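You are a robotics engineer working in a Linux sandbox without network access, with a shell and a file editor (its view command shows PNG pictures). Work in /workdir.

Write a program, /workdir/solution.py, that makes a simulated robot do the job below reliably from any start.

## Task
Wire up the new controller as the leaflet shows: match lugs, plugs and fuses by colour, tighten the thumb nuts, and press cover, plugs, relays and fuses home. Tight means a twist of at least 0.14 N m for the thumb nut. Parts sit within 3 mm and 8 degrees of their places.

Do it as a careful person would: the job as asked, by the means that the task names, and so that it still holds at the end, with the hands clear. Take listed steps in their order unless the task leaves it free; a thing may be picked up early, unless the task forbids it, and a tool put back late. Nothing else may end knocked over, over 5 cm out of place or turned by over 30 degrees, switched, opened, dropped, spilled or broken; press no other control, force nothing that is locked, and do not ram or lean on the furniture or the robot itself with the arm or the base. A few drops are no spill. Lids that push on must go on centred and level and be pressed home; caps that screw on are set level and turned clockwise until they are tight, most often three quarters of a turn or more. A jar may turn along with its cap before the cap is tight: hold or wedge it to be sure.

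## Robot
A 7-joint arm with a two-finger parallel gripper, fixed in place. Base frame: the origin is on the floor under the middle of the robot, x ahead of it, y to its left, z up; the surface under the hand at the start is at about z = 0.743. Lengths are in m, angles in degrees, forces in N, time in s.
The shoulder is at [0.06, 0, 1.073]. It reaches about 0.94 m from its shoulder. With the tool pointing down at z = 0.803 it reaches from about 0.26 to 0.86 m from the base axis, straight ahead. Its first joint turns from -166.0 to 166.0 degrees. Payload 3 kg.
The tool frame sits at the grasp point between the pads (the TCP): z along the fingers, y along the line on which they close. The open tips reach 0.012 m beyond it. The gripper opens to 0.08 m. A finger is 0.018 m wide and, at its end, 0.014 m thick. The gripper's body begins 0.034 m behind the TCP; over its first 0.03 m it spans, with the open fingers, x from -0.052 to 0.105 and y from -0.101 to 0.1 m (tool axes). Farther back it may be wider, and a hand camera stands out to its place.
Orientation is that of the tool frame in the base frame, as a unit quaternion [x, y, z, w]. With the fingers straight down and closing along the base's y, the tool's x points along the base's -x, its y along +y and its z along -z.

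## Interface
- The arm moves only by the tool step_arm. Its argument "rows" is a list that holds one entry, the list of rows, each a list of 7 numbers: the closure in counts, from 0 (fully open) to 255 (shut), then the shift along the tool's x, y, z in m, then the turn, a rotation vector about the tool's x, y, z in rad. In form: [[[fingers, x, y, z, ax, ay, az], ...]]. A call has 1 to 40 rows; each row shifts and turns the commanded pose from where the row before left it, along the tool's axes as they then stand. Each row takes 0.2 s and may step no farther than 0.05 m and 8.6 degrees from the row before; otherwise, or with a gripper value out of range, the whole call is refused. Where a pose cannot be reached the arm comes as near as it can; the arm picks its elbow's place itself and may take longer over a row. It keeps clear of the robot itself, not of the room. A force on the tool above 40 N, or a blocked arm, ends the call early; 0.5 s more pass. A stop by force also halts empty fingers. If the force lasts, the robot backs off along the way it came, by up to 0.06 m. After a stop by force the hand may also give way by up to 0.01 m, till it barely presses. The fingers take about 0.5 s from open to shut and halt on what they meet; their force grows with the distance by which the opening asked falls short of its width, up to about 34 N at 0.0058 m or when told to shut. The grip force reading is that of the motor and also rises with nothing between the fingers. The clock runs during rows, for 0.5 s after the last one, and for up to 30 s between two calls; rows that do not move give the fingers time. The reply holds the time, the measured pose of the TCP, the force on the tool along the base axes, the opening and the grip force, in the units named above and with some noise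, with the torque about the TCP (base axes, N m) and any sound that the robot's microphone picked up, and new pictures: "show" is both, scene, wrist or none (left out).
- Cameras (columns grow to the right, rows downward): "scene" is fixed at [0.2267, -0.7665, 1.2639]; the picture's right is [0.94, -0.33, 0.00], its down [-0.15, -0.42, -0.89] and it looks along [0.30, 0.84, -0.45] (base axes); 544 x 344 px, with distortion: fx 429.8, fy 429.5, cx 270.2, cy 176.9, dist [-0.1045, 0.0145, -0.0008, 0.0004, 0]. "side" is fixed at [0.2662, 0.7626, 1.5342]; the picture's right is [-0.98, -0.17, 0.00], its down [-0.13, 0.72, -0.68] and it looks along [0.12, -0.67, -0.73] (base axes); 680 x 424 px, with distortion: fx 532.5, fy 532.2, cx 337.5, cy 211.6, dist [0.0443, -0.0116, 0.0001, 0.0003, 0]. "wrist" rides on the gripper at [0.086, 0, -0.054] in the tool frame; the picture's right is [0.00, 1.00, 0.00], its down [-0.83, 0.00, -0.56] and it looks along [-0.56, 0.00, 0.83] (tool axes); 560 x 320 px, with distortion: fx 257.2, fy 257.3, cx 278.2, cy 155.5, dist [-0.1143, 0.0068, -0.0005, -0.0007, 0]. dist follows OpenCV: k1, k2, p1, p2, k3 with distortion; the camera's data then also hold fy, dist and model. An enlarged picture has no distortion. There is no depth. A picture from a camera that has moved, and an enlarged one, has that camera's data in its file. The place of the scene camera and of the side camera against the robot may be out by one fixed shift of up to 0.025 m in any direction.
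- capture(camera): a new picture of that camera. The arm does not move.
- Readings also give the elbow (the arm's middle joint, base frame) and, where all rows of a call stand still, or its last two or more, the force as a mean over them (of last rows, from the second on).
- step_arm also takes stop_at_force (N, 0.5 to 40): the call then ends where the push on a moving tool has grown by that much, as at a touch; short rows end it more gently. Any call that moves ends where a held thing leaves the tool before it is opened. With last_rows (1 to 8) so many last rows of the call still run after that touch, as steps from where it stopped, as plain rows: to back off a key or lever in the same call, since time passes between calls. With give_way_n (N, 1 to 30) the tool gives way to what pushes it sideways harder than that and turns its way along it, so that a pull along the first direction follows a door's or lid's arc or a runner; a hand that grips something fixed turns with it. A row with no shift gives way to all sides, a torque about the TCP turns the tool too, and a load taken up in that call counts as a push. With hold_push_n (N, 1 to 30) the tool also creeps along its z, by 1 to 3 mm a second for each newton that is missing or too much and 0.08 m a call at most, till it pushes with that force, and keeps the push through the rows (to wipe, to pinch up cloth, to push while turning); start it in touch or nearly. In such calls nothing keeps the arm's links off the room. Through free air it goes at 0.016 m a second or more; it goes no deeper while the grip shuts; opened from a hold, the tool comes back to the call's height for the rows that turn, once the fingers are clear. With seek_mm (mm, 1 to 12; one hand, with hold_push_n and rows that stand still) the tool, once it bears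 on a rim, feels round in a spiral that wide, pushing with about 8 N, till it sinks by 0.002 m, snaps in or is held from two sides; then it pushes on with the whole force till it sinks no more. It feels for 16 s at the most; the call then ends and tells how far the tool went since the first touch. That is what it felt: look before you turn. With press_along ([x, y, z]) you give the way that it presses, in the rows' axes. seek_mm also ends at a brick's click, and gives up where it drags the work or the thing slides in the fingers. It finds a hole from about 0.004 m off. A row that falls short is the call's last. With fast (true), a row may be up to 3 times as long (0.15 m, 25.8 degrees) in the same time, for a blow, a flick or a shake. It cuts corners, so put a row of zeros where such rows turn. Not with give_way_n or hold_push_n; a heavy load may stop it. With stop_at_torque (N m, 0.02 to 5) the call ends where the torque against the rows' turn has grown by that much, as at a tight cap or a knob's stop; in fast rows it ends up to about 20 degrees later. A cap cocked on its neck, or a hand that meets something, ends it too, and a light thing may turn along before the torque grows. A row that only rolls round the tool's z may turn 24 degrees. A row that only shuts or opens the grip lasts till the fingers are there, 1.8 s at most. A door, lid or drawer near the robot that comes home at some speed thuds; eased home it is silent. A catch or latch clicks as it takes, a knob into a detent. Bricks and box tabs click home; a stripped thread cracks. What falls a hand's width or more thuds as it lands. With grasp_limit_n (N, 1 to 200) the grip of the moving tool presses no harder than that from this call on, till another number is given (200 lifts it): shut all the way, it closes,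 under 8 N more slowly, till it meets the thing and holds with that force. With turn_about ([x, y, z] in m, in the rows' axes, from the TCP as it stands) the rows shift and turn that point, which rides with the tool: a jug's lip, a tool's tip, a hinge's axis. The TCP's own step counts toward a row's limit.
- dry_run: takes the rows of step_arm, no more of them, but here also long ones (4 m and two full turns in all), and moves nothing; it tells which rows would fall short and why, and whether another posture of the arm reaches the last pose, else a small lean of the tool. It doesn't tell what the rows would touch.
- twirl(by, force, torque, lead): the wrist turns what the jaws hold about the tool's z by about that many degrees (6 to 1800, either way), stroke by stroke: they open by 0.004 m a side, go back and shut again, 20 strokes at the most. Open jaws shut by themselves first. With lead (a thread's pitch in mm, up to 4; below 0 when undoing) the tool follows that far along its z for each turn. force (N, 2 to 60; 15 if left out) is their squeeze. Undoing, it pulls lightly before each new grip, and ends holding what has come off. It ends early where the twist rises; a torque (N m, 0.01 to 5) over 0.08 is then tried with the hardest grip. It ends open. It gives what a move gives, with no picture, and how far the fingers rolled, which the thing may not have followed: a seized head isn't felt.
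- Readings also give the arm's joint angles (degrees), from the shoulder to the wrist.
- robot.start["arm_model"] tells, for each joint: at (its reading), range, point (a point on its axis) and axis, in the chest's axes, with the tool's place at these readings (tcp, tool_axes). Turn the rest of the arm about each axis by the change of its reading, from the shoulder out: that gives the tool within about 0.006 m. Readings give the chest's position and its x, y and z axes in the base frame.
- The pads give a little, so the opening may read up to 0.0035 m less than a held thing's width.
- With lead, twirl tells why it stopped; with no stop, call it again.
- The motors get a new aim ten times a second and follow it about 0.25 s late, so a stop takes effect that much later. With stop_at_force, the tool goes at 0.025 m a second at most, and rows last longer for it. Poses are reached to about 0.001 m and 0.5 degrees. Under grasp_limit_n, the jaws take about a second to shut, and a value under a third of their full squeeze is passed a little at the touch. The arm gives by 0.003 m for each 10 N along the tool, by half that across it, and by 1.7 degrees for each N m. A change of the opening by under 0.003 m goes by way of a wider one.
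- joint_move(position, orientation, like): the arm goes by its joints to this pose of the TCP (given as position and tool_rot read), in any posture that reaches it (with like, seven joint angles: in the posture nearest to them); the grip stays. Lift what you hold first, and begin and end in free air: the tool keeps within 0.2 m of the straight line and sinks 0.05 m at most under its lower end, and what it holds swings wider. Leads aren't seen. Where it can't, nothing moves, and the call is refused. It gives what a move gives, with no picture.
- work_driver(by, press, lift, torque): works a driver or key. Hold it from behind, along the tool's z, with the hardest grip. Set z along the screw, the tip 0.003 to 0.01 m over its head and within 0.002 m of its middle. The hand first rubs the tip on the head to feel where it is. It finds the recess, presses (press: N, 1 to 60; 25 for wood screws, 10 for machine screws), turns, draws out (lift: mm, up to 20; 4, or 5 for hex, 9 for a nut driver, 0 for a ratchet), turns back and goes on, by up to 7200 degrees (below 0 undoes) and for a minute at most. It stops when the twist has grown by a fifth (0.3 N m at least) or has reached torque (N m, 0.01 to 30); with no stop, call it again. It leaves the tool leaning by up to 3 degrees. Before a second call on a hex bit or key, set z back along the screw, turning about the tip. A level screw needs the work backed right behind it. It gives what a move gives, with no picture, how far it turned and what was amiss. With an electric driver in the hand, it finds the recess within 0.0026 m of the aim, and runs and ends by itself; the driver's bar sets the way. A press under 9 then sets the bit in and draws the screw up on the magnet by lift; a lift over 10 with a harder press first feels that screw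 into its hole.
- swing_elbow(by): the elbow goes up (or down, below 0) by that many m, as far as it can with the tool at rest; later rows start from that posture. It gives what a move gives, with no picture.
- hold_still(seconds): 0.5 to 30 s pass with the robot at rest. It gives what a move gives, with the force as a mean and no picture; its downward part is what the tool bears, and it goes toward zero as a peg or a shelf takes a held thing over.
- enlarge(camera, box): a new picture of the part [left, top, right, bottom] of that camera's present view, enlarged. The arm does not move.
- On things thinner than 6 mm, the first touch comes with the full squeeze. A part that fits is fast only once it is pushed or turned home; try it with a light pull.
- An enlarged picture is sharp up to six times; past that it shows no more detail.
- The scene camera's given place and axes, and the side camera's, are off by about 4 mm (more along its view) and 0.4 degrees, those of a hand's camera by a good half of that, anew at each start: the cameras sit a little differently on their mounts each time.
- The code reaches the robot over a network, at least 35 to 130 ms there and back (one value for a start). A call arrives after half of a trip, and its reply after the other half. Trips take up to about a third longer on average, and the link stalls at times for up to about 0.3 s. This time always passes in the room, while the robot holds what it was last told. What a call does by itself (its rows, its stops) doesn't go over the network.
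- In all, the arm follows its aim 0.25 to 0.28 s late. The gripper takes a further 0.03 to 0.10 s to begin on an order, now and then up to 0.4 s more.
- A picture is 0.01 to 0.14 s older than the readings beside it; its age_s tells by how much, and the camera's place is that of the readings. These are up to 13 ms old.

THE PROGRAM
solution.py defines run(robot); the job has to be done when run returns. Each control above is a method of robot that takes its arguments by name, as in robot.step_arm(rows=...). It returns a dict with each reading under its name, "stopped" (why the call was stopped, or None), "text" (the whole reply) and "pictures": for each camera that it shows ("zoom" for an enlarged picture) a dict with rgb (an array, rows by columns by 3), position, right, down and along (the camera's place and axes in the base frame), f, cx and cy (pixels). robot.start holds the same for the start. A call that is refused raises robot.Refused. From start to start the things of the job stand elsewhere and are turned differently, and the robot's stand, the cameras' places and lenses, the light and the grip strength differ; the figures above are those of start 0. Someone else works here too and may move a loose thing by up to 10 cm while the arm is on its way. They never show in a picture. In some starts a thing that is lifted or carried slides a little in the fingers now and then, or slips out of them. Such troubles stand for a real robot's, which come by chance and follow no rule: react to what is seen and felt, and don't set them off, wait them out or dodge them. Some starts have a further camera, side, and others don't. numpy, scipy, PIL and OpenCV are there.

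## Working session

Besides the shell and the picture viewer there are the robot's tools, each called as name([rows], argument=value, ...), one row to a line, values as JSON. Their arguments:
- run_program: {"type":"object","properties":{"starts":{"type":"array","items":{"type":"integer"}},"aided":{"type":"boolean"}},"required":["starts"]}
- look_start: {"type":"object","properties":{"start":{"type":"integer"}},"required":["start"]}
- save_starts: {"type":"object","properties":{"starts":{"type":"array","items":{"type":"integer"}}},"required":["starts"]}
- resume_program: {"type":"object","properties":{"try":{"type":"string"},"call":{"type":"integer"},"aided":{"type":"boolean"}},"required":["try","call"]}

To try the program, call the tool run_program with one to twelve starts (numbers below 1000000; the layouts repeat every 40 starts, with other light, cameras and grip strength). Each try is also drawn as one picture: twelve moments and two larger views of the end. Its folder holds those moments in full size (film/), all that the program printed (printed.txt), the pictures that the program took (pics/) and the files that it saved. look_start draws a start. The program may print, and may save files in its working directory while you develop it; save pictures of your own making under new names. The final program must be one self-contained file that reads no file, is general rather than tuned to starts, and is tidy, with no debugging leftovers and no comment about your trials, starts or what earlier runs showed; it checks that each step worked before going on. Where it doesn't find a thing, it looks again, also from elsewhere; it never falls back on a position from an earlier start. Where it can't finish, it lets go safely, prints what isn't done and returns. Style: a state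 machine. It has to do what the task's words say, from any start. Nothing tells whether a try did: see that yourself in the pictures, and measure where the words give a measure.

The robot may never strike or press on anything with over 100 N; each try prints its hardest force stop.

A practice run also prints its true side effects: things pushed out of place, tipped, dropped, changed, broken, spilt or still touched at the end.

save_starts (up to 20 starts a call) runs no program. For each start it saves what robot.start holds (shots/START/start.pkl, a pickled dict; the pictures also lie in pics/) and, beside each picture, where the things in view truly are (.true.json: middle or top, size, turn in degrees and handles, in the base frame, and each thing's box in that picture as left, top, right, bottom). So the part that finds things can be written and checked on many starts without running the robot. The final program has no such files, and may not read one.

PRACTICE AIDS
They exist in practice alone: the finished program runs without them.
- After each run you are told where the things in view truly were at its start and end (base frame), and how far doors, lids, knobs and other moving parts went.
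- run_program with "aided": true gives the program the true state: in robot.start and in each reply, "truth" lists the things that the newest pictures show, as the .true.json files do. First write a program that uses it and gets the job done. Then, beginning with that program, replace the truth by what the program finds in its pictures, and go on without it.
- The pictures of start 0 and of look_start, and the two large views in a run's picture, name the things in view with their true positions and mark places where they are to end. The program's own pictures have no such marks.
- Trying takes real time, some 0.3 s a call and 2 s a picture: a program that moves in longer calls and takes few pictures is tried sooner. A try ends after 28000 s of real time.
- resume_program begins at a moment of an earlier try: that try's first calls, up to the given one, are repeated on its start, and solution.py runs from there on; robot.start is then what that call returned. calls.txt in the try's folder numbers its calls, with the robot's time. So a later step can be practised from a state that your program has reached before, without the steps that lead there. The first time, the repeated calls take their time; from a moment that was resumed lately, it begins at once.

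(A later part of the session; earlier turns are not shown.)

View /tmp/m.png

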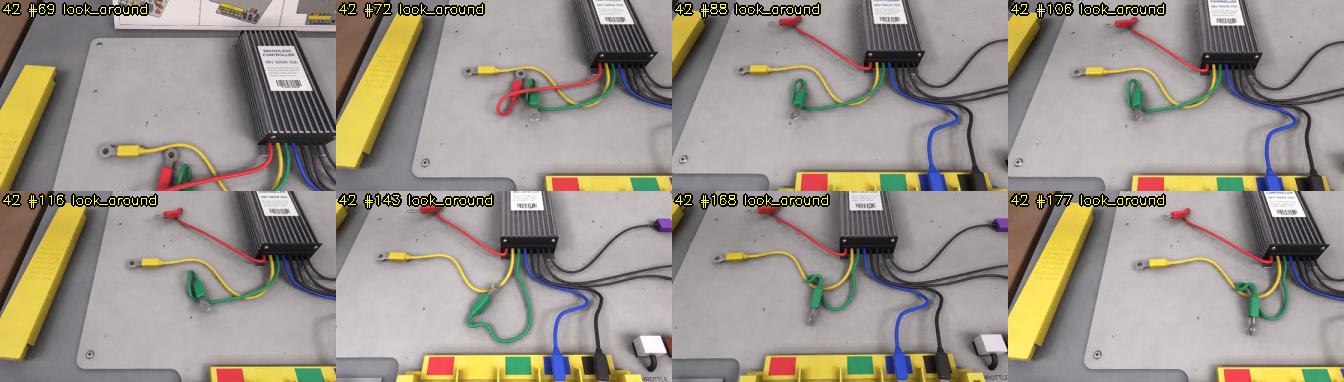

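```bash
cd /workdir && wc -l src/*.py && cat src/00_head.py src/10_geom.py src/15_model.py src/16_parts.py
```

```text
   15 src/00_head.py
  194 src/10_geom.py
   81 src/15_model.py
   35 src/16_parts.py
  166 src/20_view.py
   79 src/25_colour.py
  154 src/27_search.py
  263 src/30_arm.py
   78 src/40_site.py
  118 src/42_terrain.py
  125 src/45_plan.py
  430 src/50_kinds.py
  292 src/60_job.py
 2030 total
"""Wires up the controller: lugs, thumb nuts, cover, plugs, relays and fuses.

Lengths are in millimetres and angles in degrees; metres appear only where the
robot is called. Poses are 4 x 4 matrices. The board frame has its origin on the
board under the middle stud, x towards the controller and y towards the red stud.
"""
import collections
import contextlib
import itertools

import cv2
import numpy as np
from scipy.ndimage import percentile_filter
from scipy.spatial import ConvexHull
from scipy.spatial.transform import Rotation
# --------------------------------------------------------------------------- poses

X, Y, Z = np.eye(3)


def unit(v):
    v = np.asarray(v, float)
    return v / (np.linalg.norm(v, axis=-1, keepdims=True) + 1e-12)


def norm(v):
    return float(np.linalg.norm(v))


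def shift(*offset):
    pose = np.eye(4)
    pose[:3, 3] = np.ravel(offset)
    return pose


def turn(axis, degrees):
    pose = np.eye(4)
    pose[:3, :3] = Rotation.from_rotvec(np.radians(degrees) * np.asarray(axis, float)).as_matrix()
    return pose


def twist(v):
    """The pose for a shift v[:3] and a rotation vector v[3:]."""
    return shift(v[:3]) @ turn(v[3:], 1.0)


def untwist(pose):
    return np.r_[pose[:3, 3], Rotation.from_matrix(pose[:3, :3]).as_rotvec(degrees=True)]


def inverse(pose):
    out = np.eye(4)
    out[:3, :3] = pose[:3, :3].T
    out[:3, 3] = -pose[:3, :3].T @ pose[:3, 3]
    return out


def apply(pose, points):
    return np.asarray(points, float) @ pose[:3, :3].T + pose[:3, 3]


def placed(pose, position):
    out = pose.copy()
    out[:3, 3] = position
    return out


def frame(position, x_axis, z_axis):
    z_axis = unit(z_axis)
    y_axis = unit(np.cross(z_axis, x_axis))
    pose = shift(position)
    pose[:3, :3] = np.column_stack([np.cross(y_axis, z_axis), y_axis, z_axis])
    return pose


def blend(a, b, share):
    rotation = untwist(inverse(a) @ b)[3:]
    return placed(a @ turn(rotation, share), a[:3, 3] + share * (b[:3, 3] - a[:3, 3]))


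def gap(a, b):
    """Distance and angle between two poses."""
    v = untwist(inverse(a) @ b)
    return norm(v[:3]), norm(v[3:])


def heading(v):
    return float(np.degrees(np.arctan2(v[1], v[0])))


def wrap(degrees):
    return (degrees + 180.0) % 360.0 - 180.0


def angle_between(a, b):
    return float(np.degrees(np.arccos(np.clip(unit(a) @ unit(b), -1, 1))))


# --------------------------------------------------------------------------- shapes

class Solid:
    """A convex body. Its edges count in a picture where they are sharp or form its outline."""

    def __init__(self, corners, traced=True):
        hull = ConvexHull(np.asarray(corners, float))
        self.corners = hull.points[hull.vertices]
        self.planes = np.unique(np.round(hull.equations, 5), axis=0)
        self.edges = []
        for face, others in enumerate(hull.neighbors if traced else []):
            for k, other in enumerate(others):
                n1, n2 = hull.equations[face, :3], hull.equations[other, :3]
                if other > face and n1 @ n2 < 0.9999:
                    self.edges.append((*hull.points[np.delete(hull.simplices[face], k)], n1, n2))

    def depth(self, points):
        """About how far outside the points lie; below zero they are inside."""
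        return (points @ self.planes[:, :3].T + self.planes[:, 3]).max(axis=1)

    def hides(self, points, eye, grow=-0.05):
        near = points @ self.planes[:, :3].T + self.planes[:, 3] - grow
        rate = (eye - points) @ self.planes[:, :3].T
        cross = -near / np.where(np.abs(rate) < 1e-9, 1e-9, rate)
        enter = np.where(rate < -1e-9, cross, 0.0).max(axis=1)
        leave = np.where(rate < -1e-9, 1.0, cross).min(axis=1)
        return np.maximum(enter, 0.0) < np.minimum(leave, 1.0)


def span(extent):
    return (-extent / 2, extent / 2) if np.isscalar(extent) else extent


def box(x, y, z, bevel=0.0, at=(0, 0, 0), traced=True):
    """A box from three extents, each a centred length or a pair of limits."""
    limits = np.array([span(x), span(y), span(z)], float) + [bevel, -bevel]
    signs = np.array(list(itertools.product((-1, 1), repeat=3)))
    corners = np.array(list(itertools.product(*limits)))
    if bevel:
        fan = unit([v for v in itertools.product((0, 1), repeat=3) if any(v)])
        corners = (corners[:, None] + bevel * signs[:, None] * fan).reshape(-1, 3)
    return Solid(corners + at, traced)


def circle(radius, z, count=24):
    angles = np.arange(count) * 2 * np.pi / count
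    return np.column_stack([radius * np.cos(angles), radius * np.sin(angles), np.full(count, float(z))])


def rectangle(x, y, z):
    (x0, x1), (y0, y1) = span(x), span(y)
    return np.array([(x0, y0, z), (x1, y0, z), (x1, y1, z), (x0, y1, z)], float)


def cylinder(radius, z, at=(0, 0, 0), traced=True):
    return Solid(np.vstack([circle(radius, h, 24 if traced else 10) for h in z]) + at, traced)


class Shape:
    """Solids, with outlines drawn on their upper faces, as points along all their edges."""

    def __init__(self, solids, outlines=(), spacing=1.2):
        self.solids = list(solids)
        self.corners = np.vstack([s.corners for s in self.solids])
        edges = [(*e, e[2] @ e[3] < 0.5, k) for k, s in enumerate(self.solids) for e in s.edges]
        for loop in outlines:
            edges += [(a, b, Z, Z, True, -1) for a, b in zip(loop, np.roll(loop, 1, axis=0))]
        rows = []
        for a, b, n1, n2, sharp, owner in edges:
            count = int(norm(b - a) / spacing + 0.4)
            rows += [np.r_[a + (b - a) * (i + 0.5) / count, unit(b - a), n1, n2, sharp, owner]
                     for i in range(count)]
        table = np.array(rows).reshape(-1, 14)
        self.points, self.tangents, self.n1, self.n2 = (table[:, i:i + 3] for i in (0, 3, 6, 9))
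        self.sharp, self.owner = table[:, 12] > 0, table[:, 13].astype(int)

    def hides(self, points, eye, grow=-0.05):
        hidden = np.zeros(len(points), bool)
        for solid in self.solids:
            hidden |= solid.hides(points, eye, grow)
        return hidden

    def depth(self, points):
        return np.min([s.depth(points) for s in self.solids], axis=0)

    def facing(self, view, pose):
        """Indices of the edge points that the view would show if nothing stood in front of the shape."""
        eye = apply(inverse(pose), view.eye)
        sight = unit(eye - self.points)
        f1, f2 = (sight * self.n1).sum(axis=1), (sight * self.n2).sum(axis=1)
        shown = ((f1 > 0) != (f2 > 0)) | (self.sharp & (np.minimum(f1, f2) > 0.08))
        index = np.flatnonzero(shown & view.shows(apply(pose, self.points), 3))
        return index[~self.hides(self.points[index], eye)]

    def visible(self, view, pose, screens=(), facing=None):
        """Indices of the edge points that the view shows."""
        index = self.facing(view, pose) if facing is None else facing
        for shape, place in [*screens, *view.screens]:
            local = inverse(place)
            index = index[~shape.hides(apply(local @ pose, self.points[index]), apply(local, view.eye), 0.3)]
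        return index


class Face:
    """A flat face, with lines of white lettering given as (from, to, half the length, share of white)."""

    def __init__(self, middle, up, size, lines=()):
        self.place = frame(middle, np.cross(up, middle), middle)
        u, v = np.meshgrid(*[np.arange(1.0 - extent / 2, extent / 2 - 0.75, 0.5) for extent in size])
        self.points = apply(self.place, np.dstack([u, v, 0 * u]))
        self.white = sum((share * ((v > low) & (v < high) & (np.abs(u) < half)) for low, high, half, share in lines), 0 * u)
# --------------------------------------------------------------------------- the board and the hand

SURFACE_HEIGHT = 743.0
TABLE = -3.0
BENCH_FRONT = -125.0
BENCH_SEAM = 370.0
STUDS = {"black": -84.0, "blue": -42.0, "green": 0.0, "yellow": 42.0, "red": 84.0}
PLUG_SOCKETS = {"white": -148.0, "orange": -186.0, "purple": -224.0}
RELAY_SOCKETS = [(-40.0, -158.0, 22.0), (-40.0, -215.0, 22.0)]
FUSE_HOLDERS = {"green": (10.0, -270.0, 18.0), "orange": (-40.0, -270.0, 18.0)}
RELAY_NESTS = [(-5.0, 263.0, 13.0), (-5.0, 320.0, 13.0)]
FUSE_NESTS = [(-5.0, 170.0, 13.0), (-5.0, 212.0, 13.0)]
OUTLET = np.array([178.0, -20.0, 3.0])
STUD_TOP = 27.0
RING_SEAT = 17.3

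BOARD = Shape(
    [box(35.8, 15.9, (8, 30), at=(0, y, 0)) for y in (-113, 113)]
    + [box((39.1, 57), 22.9, (6.7, 24), at=(0, y, 0)) for y in PLUG_SOCKETS.values()]
    + [box(34, 32, (-22, 0), at=p) for p in RELAY_SOCKETS]
    + [box(13.7, 31.7, (-18, 0), at=p) for p in FUSE_HOLDERS.values()]
    + [box(50, 244, (0, 8), traced=False), box((16, 40), 208, (0, 12.5), traced=False),
       box((-74, -56), (-131, 82), (0, 19), traced=False),
       box((178, 350), (-63, 23), (0, 40), traced=False)]
    + [box(50, 2.2, (8, 24), at=(0, y, 0), traced=False) for y in (-63, -21, 21, 63)]
    + [box((-58, -14), 12, (10, 22), at=(0, y, 0), traced=False) for y in STUDS.values()]
    + [cylinder(8, (8, RING_SEAT), at=(0, y, 0), traced=False) for y in STUDS.values()]
    + [cylinder(2.5, (8, STUD_TOP), at=(0, y, 0), traced=False) for y in STUDS.values()]
    + [box((24, 39), 8, (0, 19), at=(0, y, 0), traced=False) for y in PLUG_SOCKETS.values()]
    + [box((39, 56), 22, (0, 6.7), at=(0, y, 0), traced=False) for y in PLUG_SOCKETS.values()],
    [rectangle(18, 27.9, 12.65) + (29, y, 0) for c, y in STUDS.items() if c != "yellow"]
    + [rectangle(24, 40, 0.1) + (x, y, 0) for x, y, _ in FUSE_HOLDERS.values()],
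    spacing=2.0)

PLATE = Shape([box((-80, 355), (-300, 135), (TABLE, 0), traced=False), box((40, 355), (135, 250), (TABLE, 0), traced=False)])
LEAFLET = Shape([box((362 + 0.6 * z, 520), 450, (0, z), traced=False) for z in range(12, 260, 12)])
TRAY = Shape([box((-30, 20), (150, 344), (TABLE, -1), traced=False)]
             + [box(32, 14, (-14, 0), at=p, traced=False) for p in FUSE_NESTS]
             + [box(32, 30, (-14, 0), at=p, traced=False) for p in RELAY_NESTS])

# Coloured spots by which the board is first made out: colour, x, y, weight.
LANDMARKS = (
    [("blue", x + dx, y + dy, 1) for x, y, _ in RELAY_SOCKETS for dx in (-8, 8) for dy in (-8, 8)]
    + [("yellow", x, y, 1) for x in (-15, 15) for y in (-113, -63, -21, 21, 63, 113)]
    + [(c, x, y, 1) for c, y in STUDS.items() if c != "black" for x in (-28, 29)]
    + [(c, x, y, 1) for c, y in PLUG_SOCKETS.items() if c != "white" for x in (44, 52)]
    + [("grey", x, y, 1) for x in (-105, 85) for y in (-240, -160, -80, 0)])

DOWN = turn(Y, 180)
CAMERA = shift(85.55, 0, -54.1) @ turn(Y, -34.23) @ turn(Z, 90)


def finger_shape(side):
    def section(z, half_width, inner, outer):
        return [(x, side * y, z) for x in (-half_width, half_width) for y in (inner, outer)]

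    return Shape([Solid(section(12.2, 8.8, 0, 13.5) + section(-6.3, 8.8, 0, 14.5)),
                  Solid(section(-6.3, 8.8, 7, 14.5) + section(-36, 10.5, 12, 26.5), traced=False)])


FINGERS = {side: finger_shape(side) for side in (-1, 1)}


def fingers_at(pose, opening):
    return [(shape, pose @ shift(0, side * opening / 2, 0)) for side, shape in FINGERS.items()]


def grid(xs, ys, zs):
    return np.array(list(itertools.product(xs, ys, zs)), float)


# Points on the underside of the hand, and for each the finger (-1, 1) or the body (0) that it belongs to.
FINGER_POINTS = np.vstack([grid(np.linspace(-8.8, 8.8, 5), np.linspace(0, 13.5, 4), [12.2])] + [
    grid((-half, 0, half), (inner, (inner + outer) / 2, outer), [z])
    for z, half, inner, outer in ((3, 8.8, 0, 14), (-6, 8.8, 0, 14.5), (-16, 9.4, 9, 18.5), (-26, 10, 10, 22.5))])
BODY_POINTS = np.vstack(
    [grid(xs, np.linspace(-101, 101, 23), [z]) for xs, z in (((-18, 0, 18), -35), ((-25, 25), -68), ((-32, 32), -100))]
    + [grid([x], np.linspace(-24, 24, 5), [z]) for x, z in ((-35, -34), (-52.5, -45.6), (-48, -75))]
    + [grid([x], (-14, 0, 14), [z]) for x, z in ((105, -60), (94, -46), (78, -48), (60, -72))])
HAND_POINTS = np.vstack([FINGER_POINTS, FINGER_POINTS * (1, -1, 1), BODY_POINTS])
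HAND_SIDES = np.repeat([1, -1, 0], [len(FINGER_POINTS), len(FINGER_POINTS), len(BODY_POINTS)])
# --------------------------------------------------------------------------- the shapes of the loose parts

def strain_relief(x):
    return Solid(apply(shift(x, 0, 0) @ turn(Y, -90), np.vstack([circle(3.6, 0, 8), circle(2.5, 6, 8)])), traced=False)


# Lug: origin in the middle of the sleeve, x towards the ring.
RING = np.array([27.0, 0.0, 0.0])
SHANK = Shape([box(25.8, 11.3, 10.8, bevel=1.9), box((13, 21), 7.8, 2), strain_relief(-13)], spacing=0.9)
LUG = Shape([*SHANK.solids, cylinder(7.6, (-0.3, 1.0), at=RING)], [circle(3.45, 1.0) + RING], spacing=0.9)

# Plug: origin in the middle of the body, x towards the nose.
PLUG = Shape([box(22, 20, 12.6, bevel=1.0), box((9, 21), 15.3, 8.3, bevel=1.0), strain_relief(-11)], spacing=0.9)

# Thumb nut: origin in the middle of its foot.
NUT = Shape([Solid(np.vstack([circle(9.4, 6.2), circle(10.3, 7.1), circle(10.3, 19.1), circle(9.4, 20)])),
             cylinder(7.0, (0, 6.7))], spacing=0.9)

# Cover: origin in the middle of its top, x along it.
COVER = Shape([box(242, 44, (-2.5, 0), bevel=0.8), box(202, 42, (-17, -2.5), traced=False)]
              + [box(16, 36, (-17, -2.5), at=(x, 0, 0), traced=False) for x in (-113, 113)]
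              + [box(5, 22, (-24, -17), at=(x, 0, 0), traced=False) for x in (-113, 113)], spacing=2.5)

# Relay: origin in the middle of the case, pins down, x towards the pin that stands crosswise.
RELAY = Shape([box(30.4, 28.2, (-11.6, 14.6), bevel=0.5), box(30.2, 28.0, (-14.2, -11.6)),
               box(0.8, 6.3, (-24.8, -14), at=(8.6, 0, 0))]
              + [box(6.3, 0.8, (-24.8, -14), at=p) for p in ((-8.6, 0, 0), (0, 8.6, 0), (0, -8.6, 0))])
RELAY_FACES = [Face(14.6 * Z, X, (28, 28), [(7.5, 12.2, 10, 0.5), (1.2, 5, 10, 0.25), (-5.3, -1.2, 9, 0.2), (-12.4, -6.9, 7, 0.55)]),
               Face(-14.2 * Z, X, (28, 28))] + [Face(middle, Z, (28, 28), [(6, 10.2, 9.5, 0.2), (-6.4, 0.9, 8.6, 0.45)])
                                                for middle in (15.2 * X, -15.2 * X, 14.1 * Y, -14.1 * Y)]

# Fuse: origin in the middle of the body, blades down, x along its width.
FUSE = Shape([box(28.8, 7.9, (-11, 9.3), bevel=0.8), box(29.4, 8.7, (9.3, 11), bevel=0.5)]
             + [box(8, 0.8, (-23, -11), at=(x, 0, 0)) for x in (-8, 8)], spacing=0.9)
FUSE_FACES = [Face(11 * Z, Y, (28, 8), [(-3, 3, 4.7, 0.55)]), Face(-11 * Z, Y, (28, 8))]
```

```bash
cd /workdir && cat src/20_view.py src/25_colour.py
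```

```text
# --------------------------------------------------------------------------- pictures

class Mount:
    """How a camera really sits, compared with the place that the robot gives for it."""

    def __init__(self):
        self.error = np.eye(4)
        self.scale = 1.0
        self.to_work = np.eye(4)
        self.cast = np.ones(3, np.float32)


class View:
    """A picture without distortion, with its camera."""

    def __init__(self, picture, mount, screens=()):
        self.f = float(picture["f"])
        self.centre = np.array([picture["cx"], picture["cy"]], float)
        rgb = np.ascontiguousarray(picture["rgb"])
        if picture.get("dist") is not None:
            wanted = np.array([[self.f, 0, self.centre[0]], [0, self.f, self.centre[1]], [0, 0, 1]])
            given = wanted.copy()
            given[1, 1] = picture.get("fy", self.f)
            rgb = cv2.undistort(rgb, given, np.asarray(picture["dist"], float), None, wanted)
        self.rgb = rgb.astype(np.float32)
        self.size = np.array(rgb.shape[1::-1])
        self.given = frame(1000 * np.asarray(picture["position"]), picture["right"], picture["along"])
        self.mount = mount
        self.screens = list(screens)
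        self.hand = None
        self.maps = {}

    @property
    def pose(self):
        return self.mount.to_work @ self.given @ self.mount.error

    @property
    def eye(self):
        return self.pose[:3, 3]

    def project(self, points):
        local = apply(inverse(self.pose), points)
        return self.f * self.mount.scale * local[..., :2] / np.maximum(local[..., 2:], 1.0) + self.centre

    def shows(self, points, margin=0):
        pixels = self.project(points)
        return ((pixels >= margin) & (pixels <= self.size - 1 - margin)).all(axis=-1)

    def rays(self, pixels):
        flat = (np.asarray(pixels, float) - self.centre) / (self.f * self.mount.scale)
        return unit(np.concatenate([flat, np.ones_like(flat[..., :1])], axis=-1) @ self.pose[:3, :3].T)

    def at_height(self, pixels, z):
        rays = self.rays(pixels)
        return self.eye + rays * (z - self.eye[2]) / rays[..., 2:]

    def pixels_per_mm(self, point):
        return self.f / norm(self.eye - point)

    def sample(self, pixels, image=None):
        pixels = np.asarray(pixels, np.float32)
        return cv2.remap(self.rgb if image is None else image, pixels[..., 0], pixels[..., 1],
                         cv2.INTER_LINEAR, borderMode=cv2.BORDER_REPLICATE)


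class EdgeMatch:
    """The picture's edges that lie nearest to those of a shape, within a reach in pixels."""

    def __init__(self, view, shape, pose, reach, screens=()):
        self.view = view
        facing = shape.facing(view, pose)
        self.index, self.most = shape.visible(view, pose, screens, facing), len(facing)
        self.points = shape.points[self.index]
        pixels = view.project(apply(pose, self.points))
        along = unit(view.project(apply(pose, self.points + 0.1 * shape.tangents[self.index])) - pixels)
        self.normals = along[:, ::-1] * (1, -1)
        self.found, self.weight = pixels, np.zeros(len(pixels))
        if not len(pixels):
            return
        step = max(0.5, reach / 16)
        offsets = np.arange(-reach - 3 * step, reach + 3.5 * step, step)
        line = pixels[:, None] + offsets[:, None] * self.normals[:, None]
        profile = np.sqrt(np.mean([view.sample(line + s * along[:, None]) for s in (-2, -1, 0, 1, 2)], axis=0) + 8)
        slope = np.linalg.norm(profile[:, 4:] + profile[:, 3:-1] - profile[:, 1:-3] - profile[:, :-4], axis=2)
        offsets = offsets[3:-3]
        left, middle, right = slope[:, :-2], slope[:, 1:-1], slope[:, 2:]
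        score = np.sqrt(middle) * (middle >= left) * (middle > right) * np.exp(-0.8 * (offsets / reach) ** 2)
        best = (np.arange(len(pixels)), score.argmax(axis=1))
        bend = np.maximum(2 * middle[best] - left[best] - right[best], 1e-6)
        offset = offsets[best[1]] + step * np.clip(0.5 * (right[best] - left[best]) / bend, -0.5, 0.5)
        self.found = pixels + offset[:, None] * self.normals
        self.weight = np.clip((middle[best] - 0.5) / 2.0, 0, 1) * (score[best] > 0)

    def errors(self, pose):
        return ((self.view.project(apply(pose, self.points)) - self.found) * self.normals).sum(axis=1)


def robust_step(errors, count, weight, spread, prior=None):
    """Least squares with outliers over `count` small changes. prior(change) gives further, plain errors."""
    def linear(function):
        base = function(np.zeros(count))
        return base, np.column_stack([(function(0.01 * e) - base) / 0.01 for e in np.eye(count)])

    base, slope = linear(errors)
    held, held_slope = linear(prior or (lambda change: 0.01 * change))
    change = np.zeros(count)
    for width in (4, 2.5, 1.5, 1, 1):
        w = weight / (1 + ((base + slope @ change) / (width * spread)) ** 2) ** 2 / (4 * spread ** 2)
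        change = -np.linalg.solve((slope.T * w) @ slope + held_slope.T @ held_slope + 1e-6 * np.eye(count),
                                  (slope.T * w) @ base + held_slope.T @ held)
    return change


def agreement(matches, pose, within, least=0.0):
    """The share of the visible edge points at which the pictures have an edge within so many millimetres.

    It is lower if less than the share `least` of the shape is in sight.
    """
    good = [(np.abs(m.errors(pose)) < max(1.0, within * m.view.pixels_per_mm(pose[:3, 3]))) & (m.weight > 0.15)
            for m in matches]
    return sum(g.sum() for g in good) / max(sum(map(len, good)), least * sum(m.most for m in matches), 30)


FAR_REACHES = (3.0, 2.0, 1.4, 0.9, 0.6)
LOOSE_SLACK = (2, 2, 2, 5, 5, 5)


def fit(shape, guess, views, slack, reaches=(2.0, 1.4, 0.9, 0.6, 0.45), pivot=None, screens=()):
    """Moves the shape from the guess until its edges lie on those of the views. Gives pose and agreement.

    slack: how far the guess may be off, along and about the axes of the pivot, or those of the board.
    """
    pivot = shift(guess[:3, 3]) if pivot is None else pivot
    offset, matches = np.zeros(6), []

    def moved(change):
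        return pivot @ twist(offset + change) @ inverse(pivot) @ guess

    for reach in reaches:
        pose = moved(0)
        pixels = [max(2.0, reach * view.pixels_per_mm(pose[:3, 3])) for view in views]
        matches = [EdgeMatch(view, shape, pose, r, screens) for view, r in zip(views, pixels)]
        offset = offset + robust_step(lambda c: np.concatenate([m.errors(moved(c)) for m in matches]), 6,
                                      np.concatenate([m.weight for m in matches]), max(pixels) / 4,
                                      lambda c: (offset + c) / slack)
    return moved(0), agreement(matches, moved(0), 0.25, 0.55)


def likeliest(shape, poses, view, screens=()):
    """Of some poses close to each other, the one in which most of the shape's edges meet an edge of the view."""
    poses = np.asarray(poses)
    index = shape.visible(view, poses[len(poses) // 2], screens)
    if len(index) < 10:
        return poses[len(poses) // 2]
    pixels, ahead = (view.project(points @ poses[:, :3, :3].transpose(0, 2, 1) + poses[:, None, :3, 3])
                     for points in (shape.points[index], shape.points[index] + 0.1 * shape.tangents[index]))
    normals = unit(ahead - pixels)[..., ::-1] * (1, -1)
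    image = np.sqrt(cv2.GaussianBlur(view.rgb, (0, 0), 1.0) + 8)
    inner, outer = (view.sample(pixels + side * normals, image) for side in (-1.5, 1.5))
    return poses[np.minimum(np.linalg.norm(inner - outer, axis=2), 2.0).mean(axis=1).argmax()]


def slides(view, reach):
    """Shifts across the view, by up to `reach` either way."""
    steps = np.linspace(-reach, reach, 31)
    return np.array([shift(view.pose[:3, :3] @ step) for step in grid(steps, steps, [0])])
# --------------------------------------------------------------------------- colours

# Middle of the hue, half its range and the least saturation.
HUES = {"red": (357, 12, 0.42), "orange": (24, 12, 0.52), "yellow": (52, 13, 0.35),
        "green": (148, 28, 0.3), "blue": (222, 20, 0.38), "purple": (272, 22, 0.33)}


def ramp(values, zero, one):
    return np.clip((values - zero) / (one - zero), 0, 1).astype(np.float32)


def grey_balance(rgb):
    """The camera's colour cast, from the grey surfaces that fill most of a wide picture."""
    pixels = rgb.reshape(-1, 3)[::7]
    pixels = pixels[(pixels.min(axis=1) > 50) & (pixels.max(axis=1) < 245)]
    tint = pixels / pixels.mean(axis=1, keepdims=True)
    grey = np.ptp(tint, axis=1) < 0.3
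    if grey.sum() < 100:
        return np.ones(3, np.float32)
    light = pixels[:, 1] >= np.median(pixels[grey, 1])
    return np.median(tint[grey & light], axis=0).astype(np.float32)


def ground_level(view, value):
    """The brightness of the ground around each pixel."""
    window = int(np.clip(12 * view.f / view.eye[2], 9, 31))
    return cv2.resize(percentile_filter(value[5::10, 5::10], 65, size=window), value.shape[::-1]) + 1e-3


def colour_map(view, colour):
    """For each pixel of the view, from 0 to 1, how well it matches the colour."""
    if colour not in view.maps:
        balanced = cv2.GaussianBlur(view.rgb / view.mount.cast, (0, 0), 0.6) / np.float32(255)
        hue, saturation, value = cv2.split(cv2.cvtColor(balanced, cv2.COLOR_RGB2HSV))
        if colour in HUES:
            middle, half, least = HUES[colour]
            match = (ramp(np.abs(wrap(hue - middle)), half + 3, half - 3)
                     * ramp(saturation, least - 0.08, least + 0.08) * ramp(value * saturation, 0.06, 0.12))
        else:
            level = ground_level(view, value)
            match = {"grey": lambda: ramp(saturation, 0.3, 0.2),
                     "black": lambda: ramp(value / level, 0.85, 0.3) * ramp(value * saturation, 0.14, 0.09),
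                     "white": lambda: ramp(value / level, 0.98, 1.25) * ramp(saturation, 0.25, 0.15)}[colour]()
        view.maps[colour] = match
    return view.maps[colour]


class Plan:
    """A level grid of points, on which pictures are laid out as if seen from above."""

    def __init__(self, middle, reach, cell):
        self.cell = cell
        gx, gy = np.meshgrid(*[np.arange(-reach, reach, cell)] * 2)
        self.points = np.dstack([gx, gy, 0 * gx]) + middle

    def lay(self, view, image):
        return view.sample(view.project(self.points), image) * view.shows(self.points)

    def match(self, view, marks, yaws, count=1, apart=14.0):
        """The best level poses for a pattern of (colour, x, y, weight) marks, each with its score up to 1."""
        pad = int(max(np.hypot(x, y) for _, x, y, _ in marks) / self.cell) + 2
        rows, columns = self.points.shape[:2]
        maps = {c: np.pad(cv2.GaussianBlur(self.lay(view, colour_map(view, c)), (0, 0), 1.0), pad)
                for c in {mark[0] for mark in marks}}
        best, best_yaw = np.full((rows, columns), -1e9, np.float32), np.zeros((rows, columns))
        for yaw in yaws:
            total = np.zeros((rows, columns), np.float32)
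            offsets = np.rint(apply(turn(Z, yaw), [(x, y, 0) for _, x, y, _ in marks]) / self.cell).astype(int) + pad
            for (colour, _, _, weight), (i, j, _) in zip(marks, offsets):
                total += np.float32(weight) * maps[colour][j:j + rows, i:i + columns]
            best_yaw[total > best] = yaw
            best = np.maximum(best, total)
        best /= sum(max(0, mark[3]) for mark in marks)
        found = []
        for _ in range(count):
            peak = np.unravel_index(best.argmax(), best.shape)
            found.append((shift(self.points[peak]) @ turn(Z, best_yaw[peak]), float(best[peak])))
            cv2.circle(best, (int(peak[1]), int(peak[0])), int(apart / self.cell), -1.0, -1)
        return found
```

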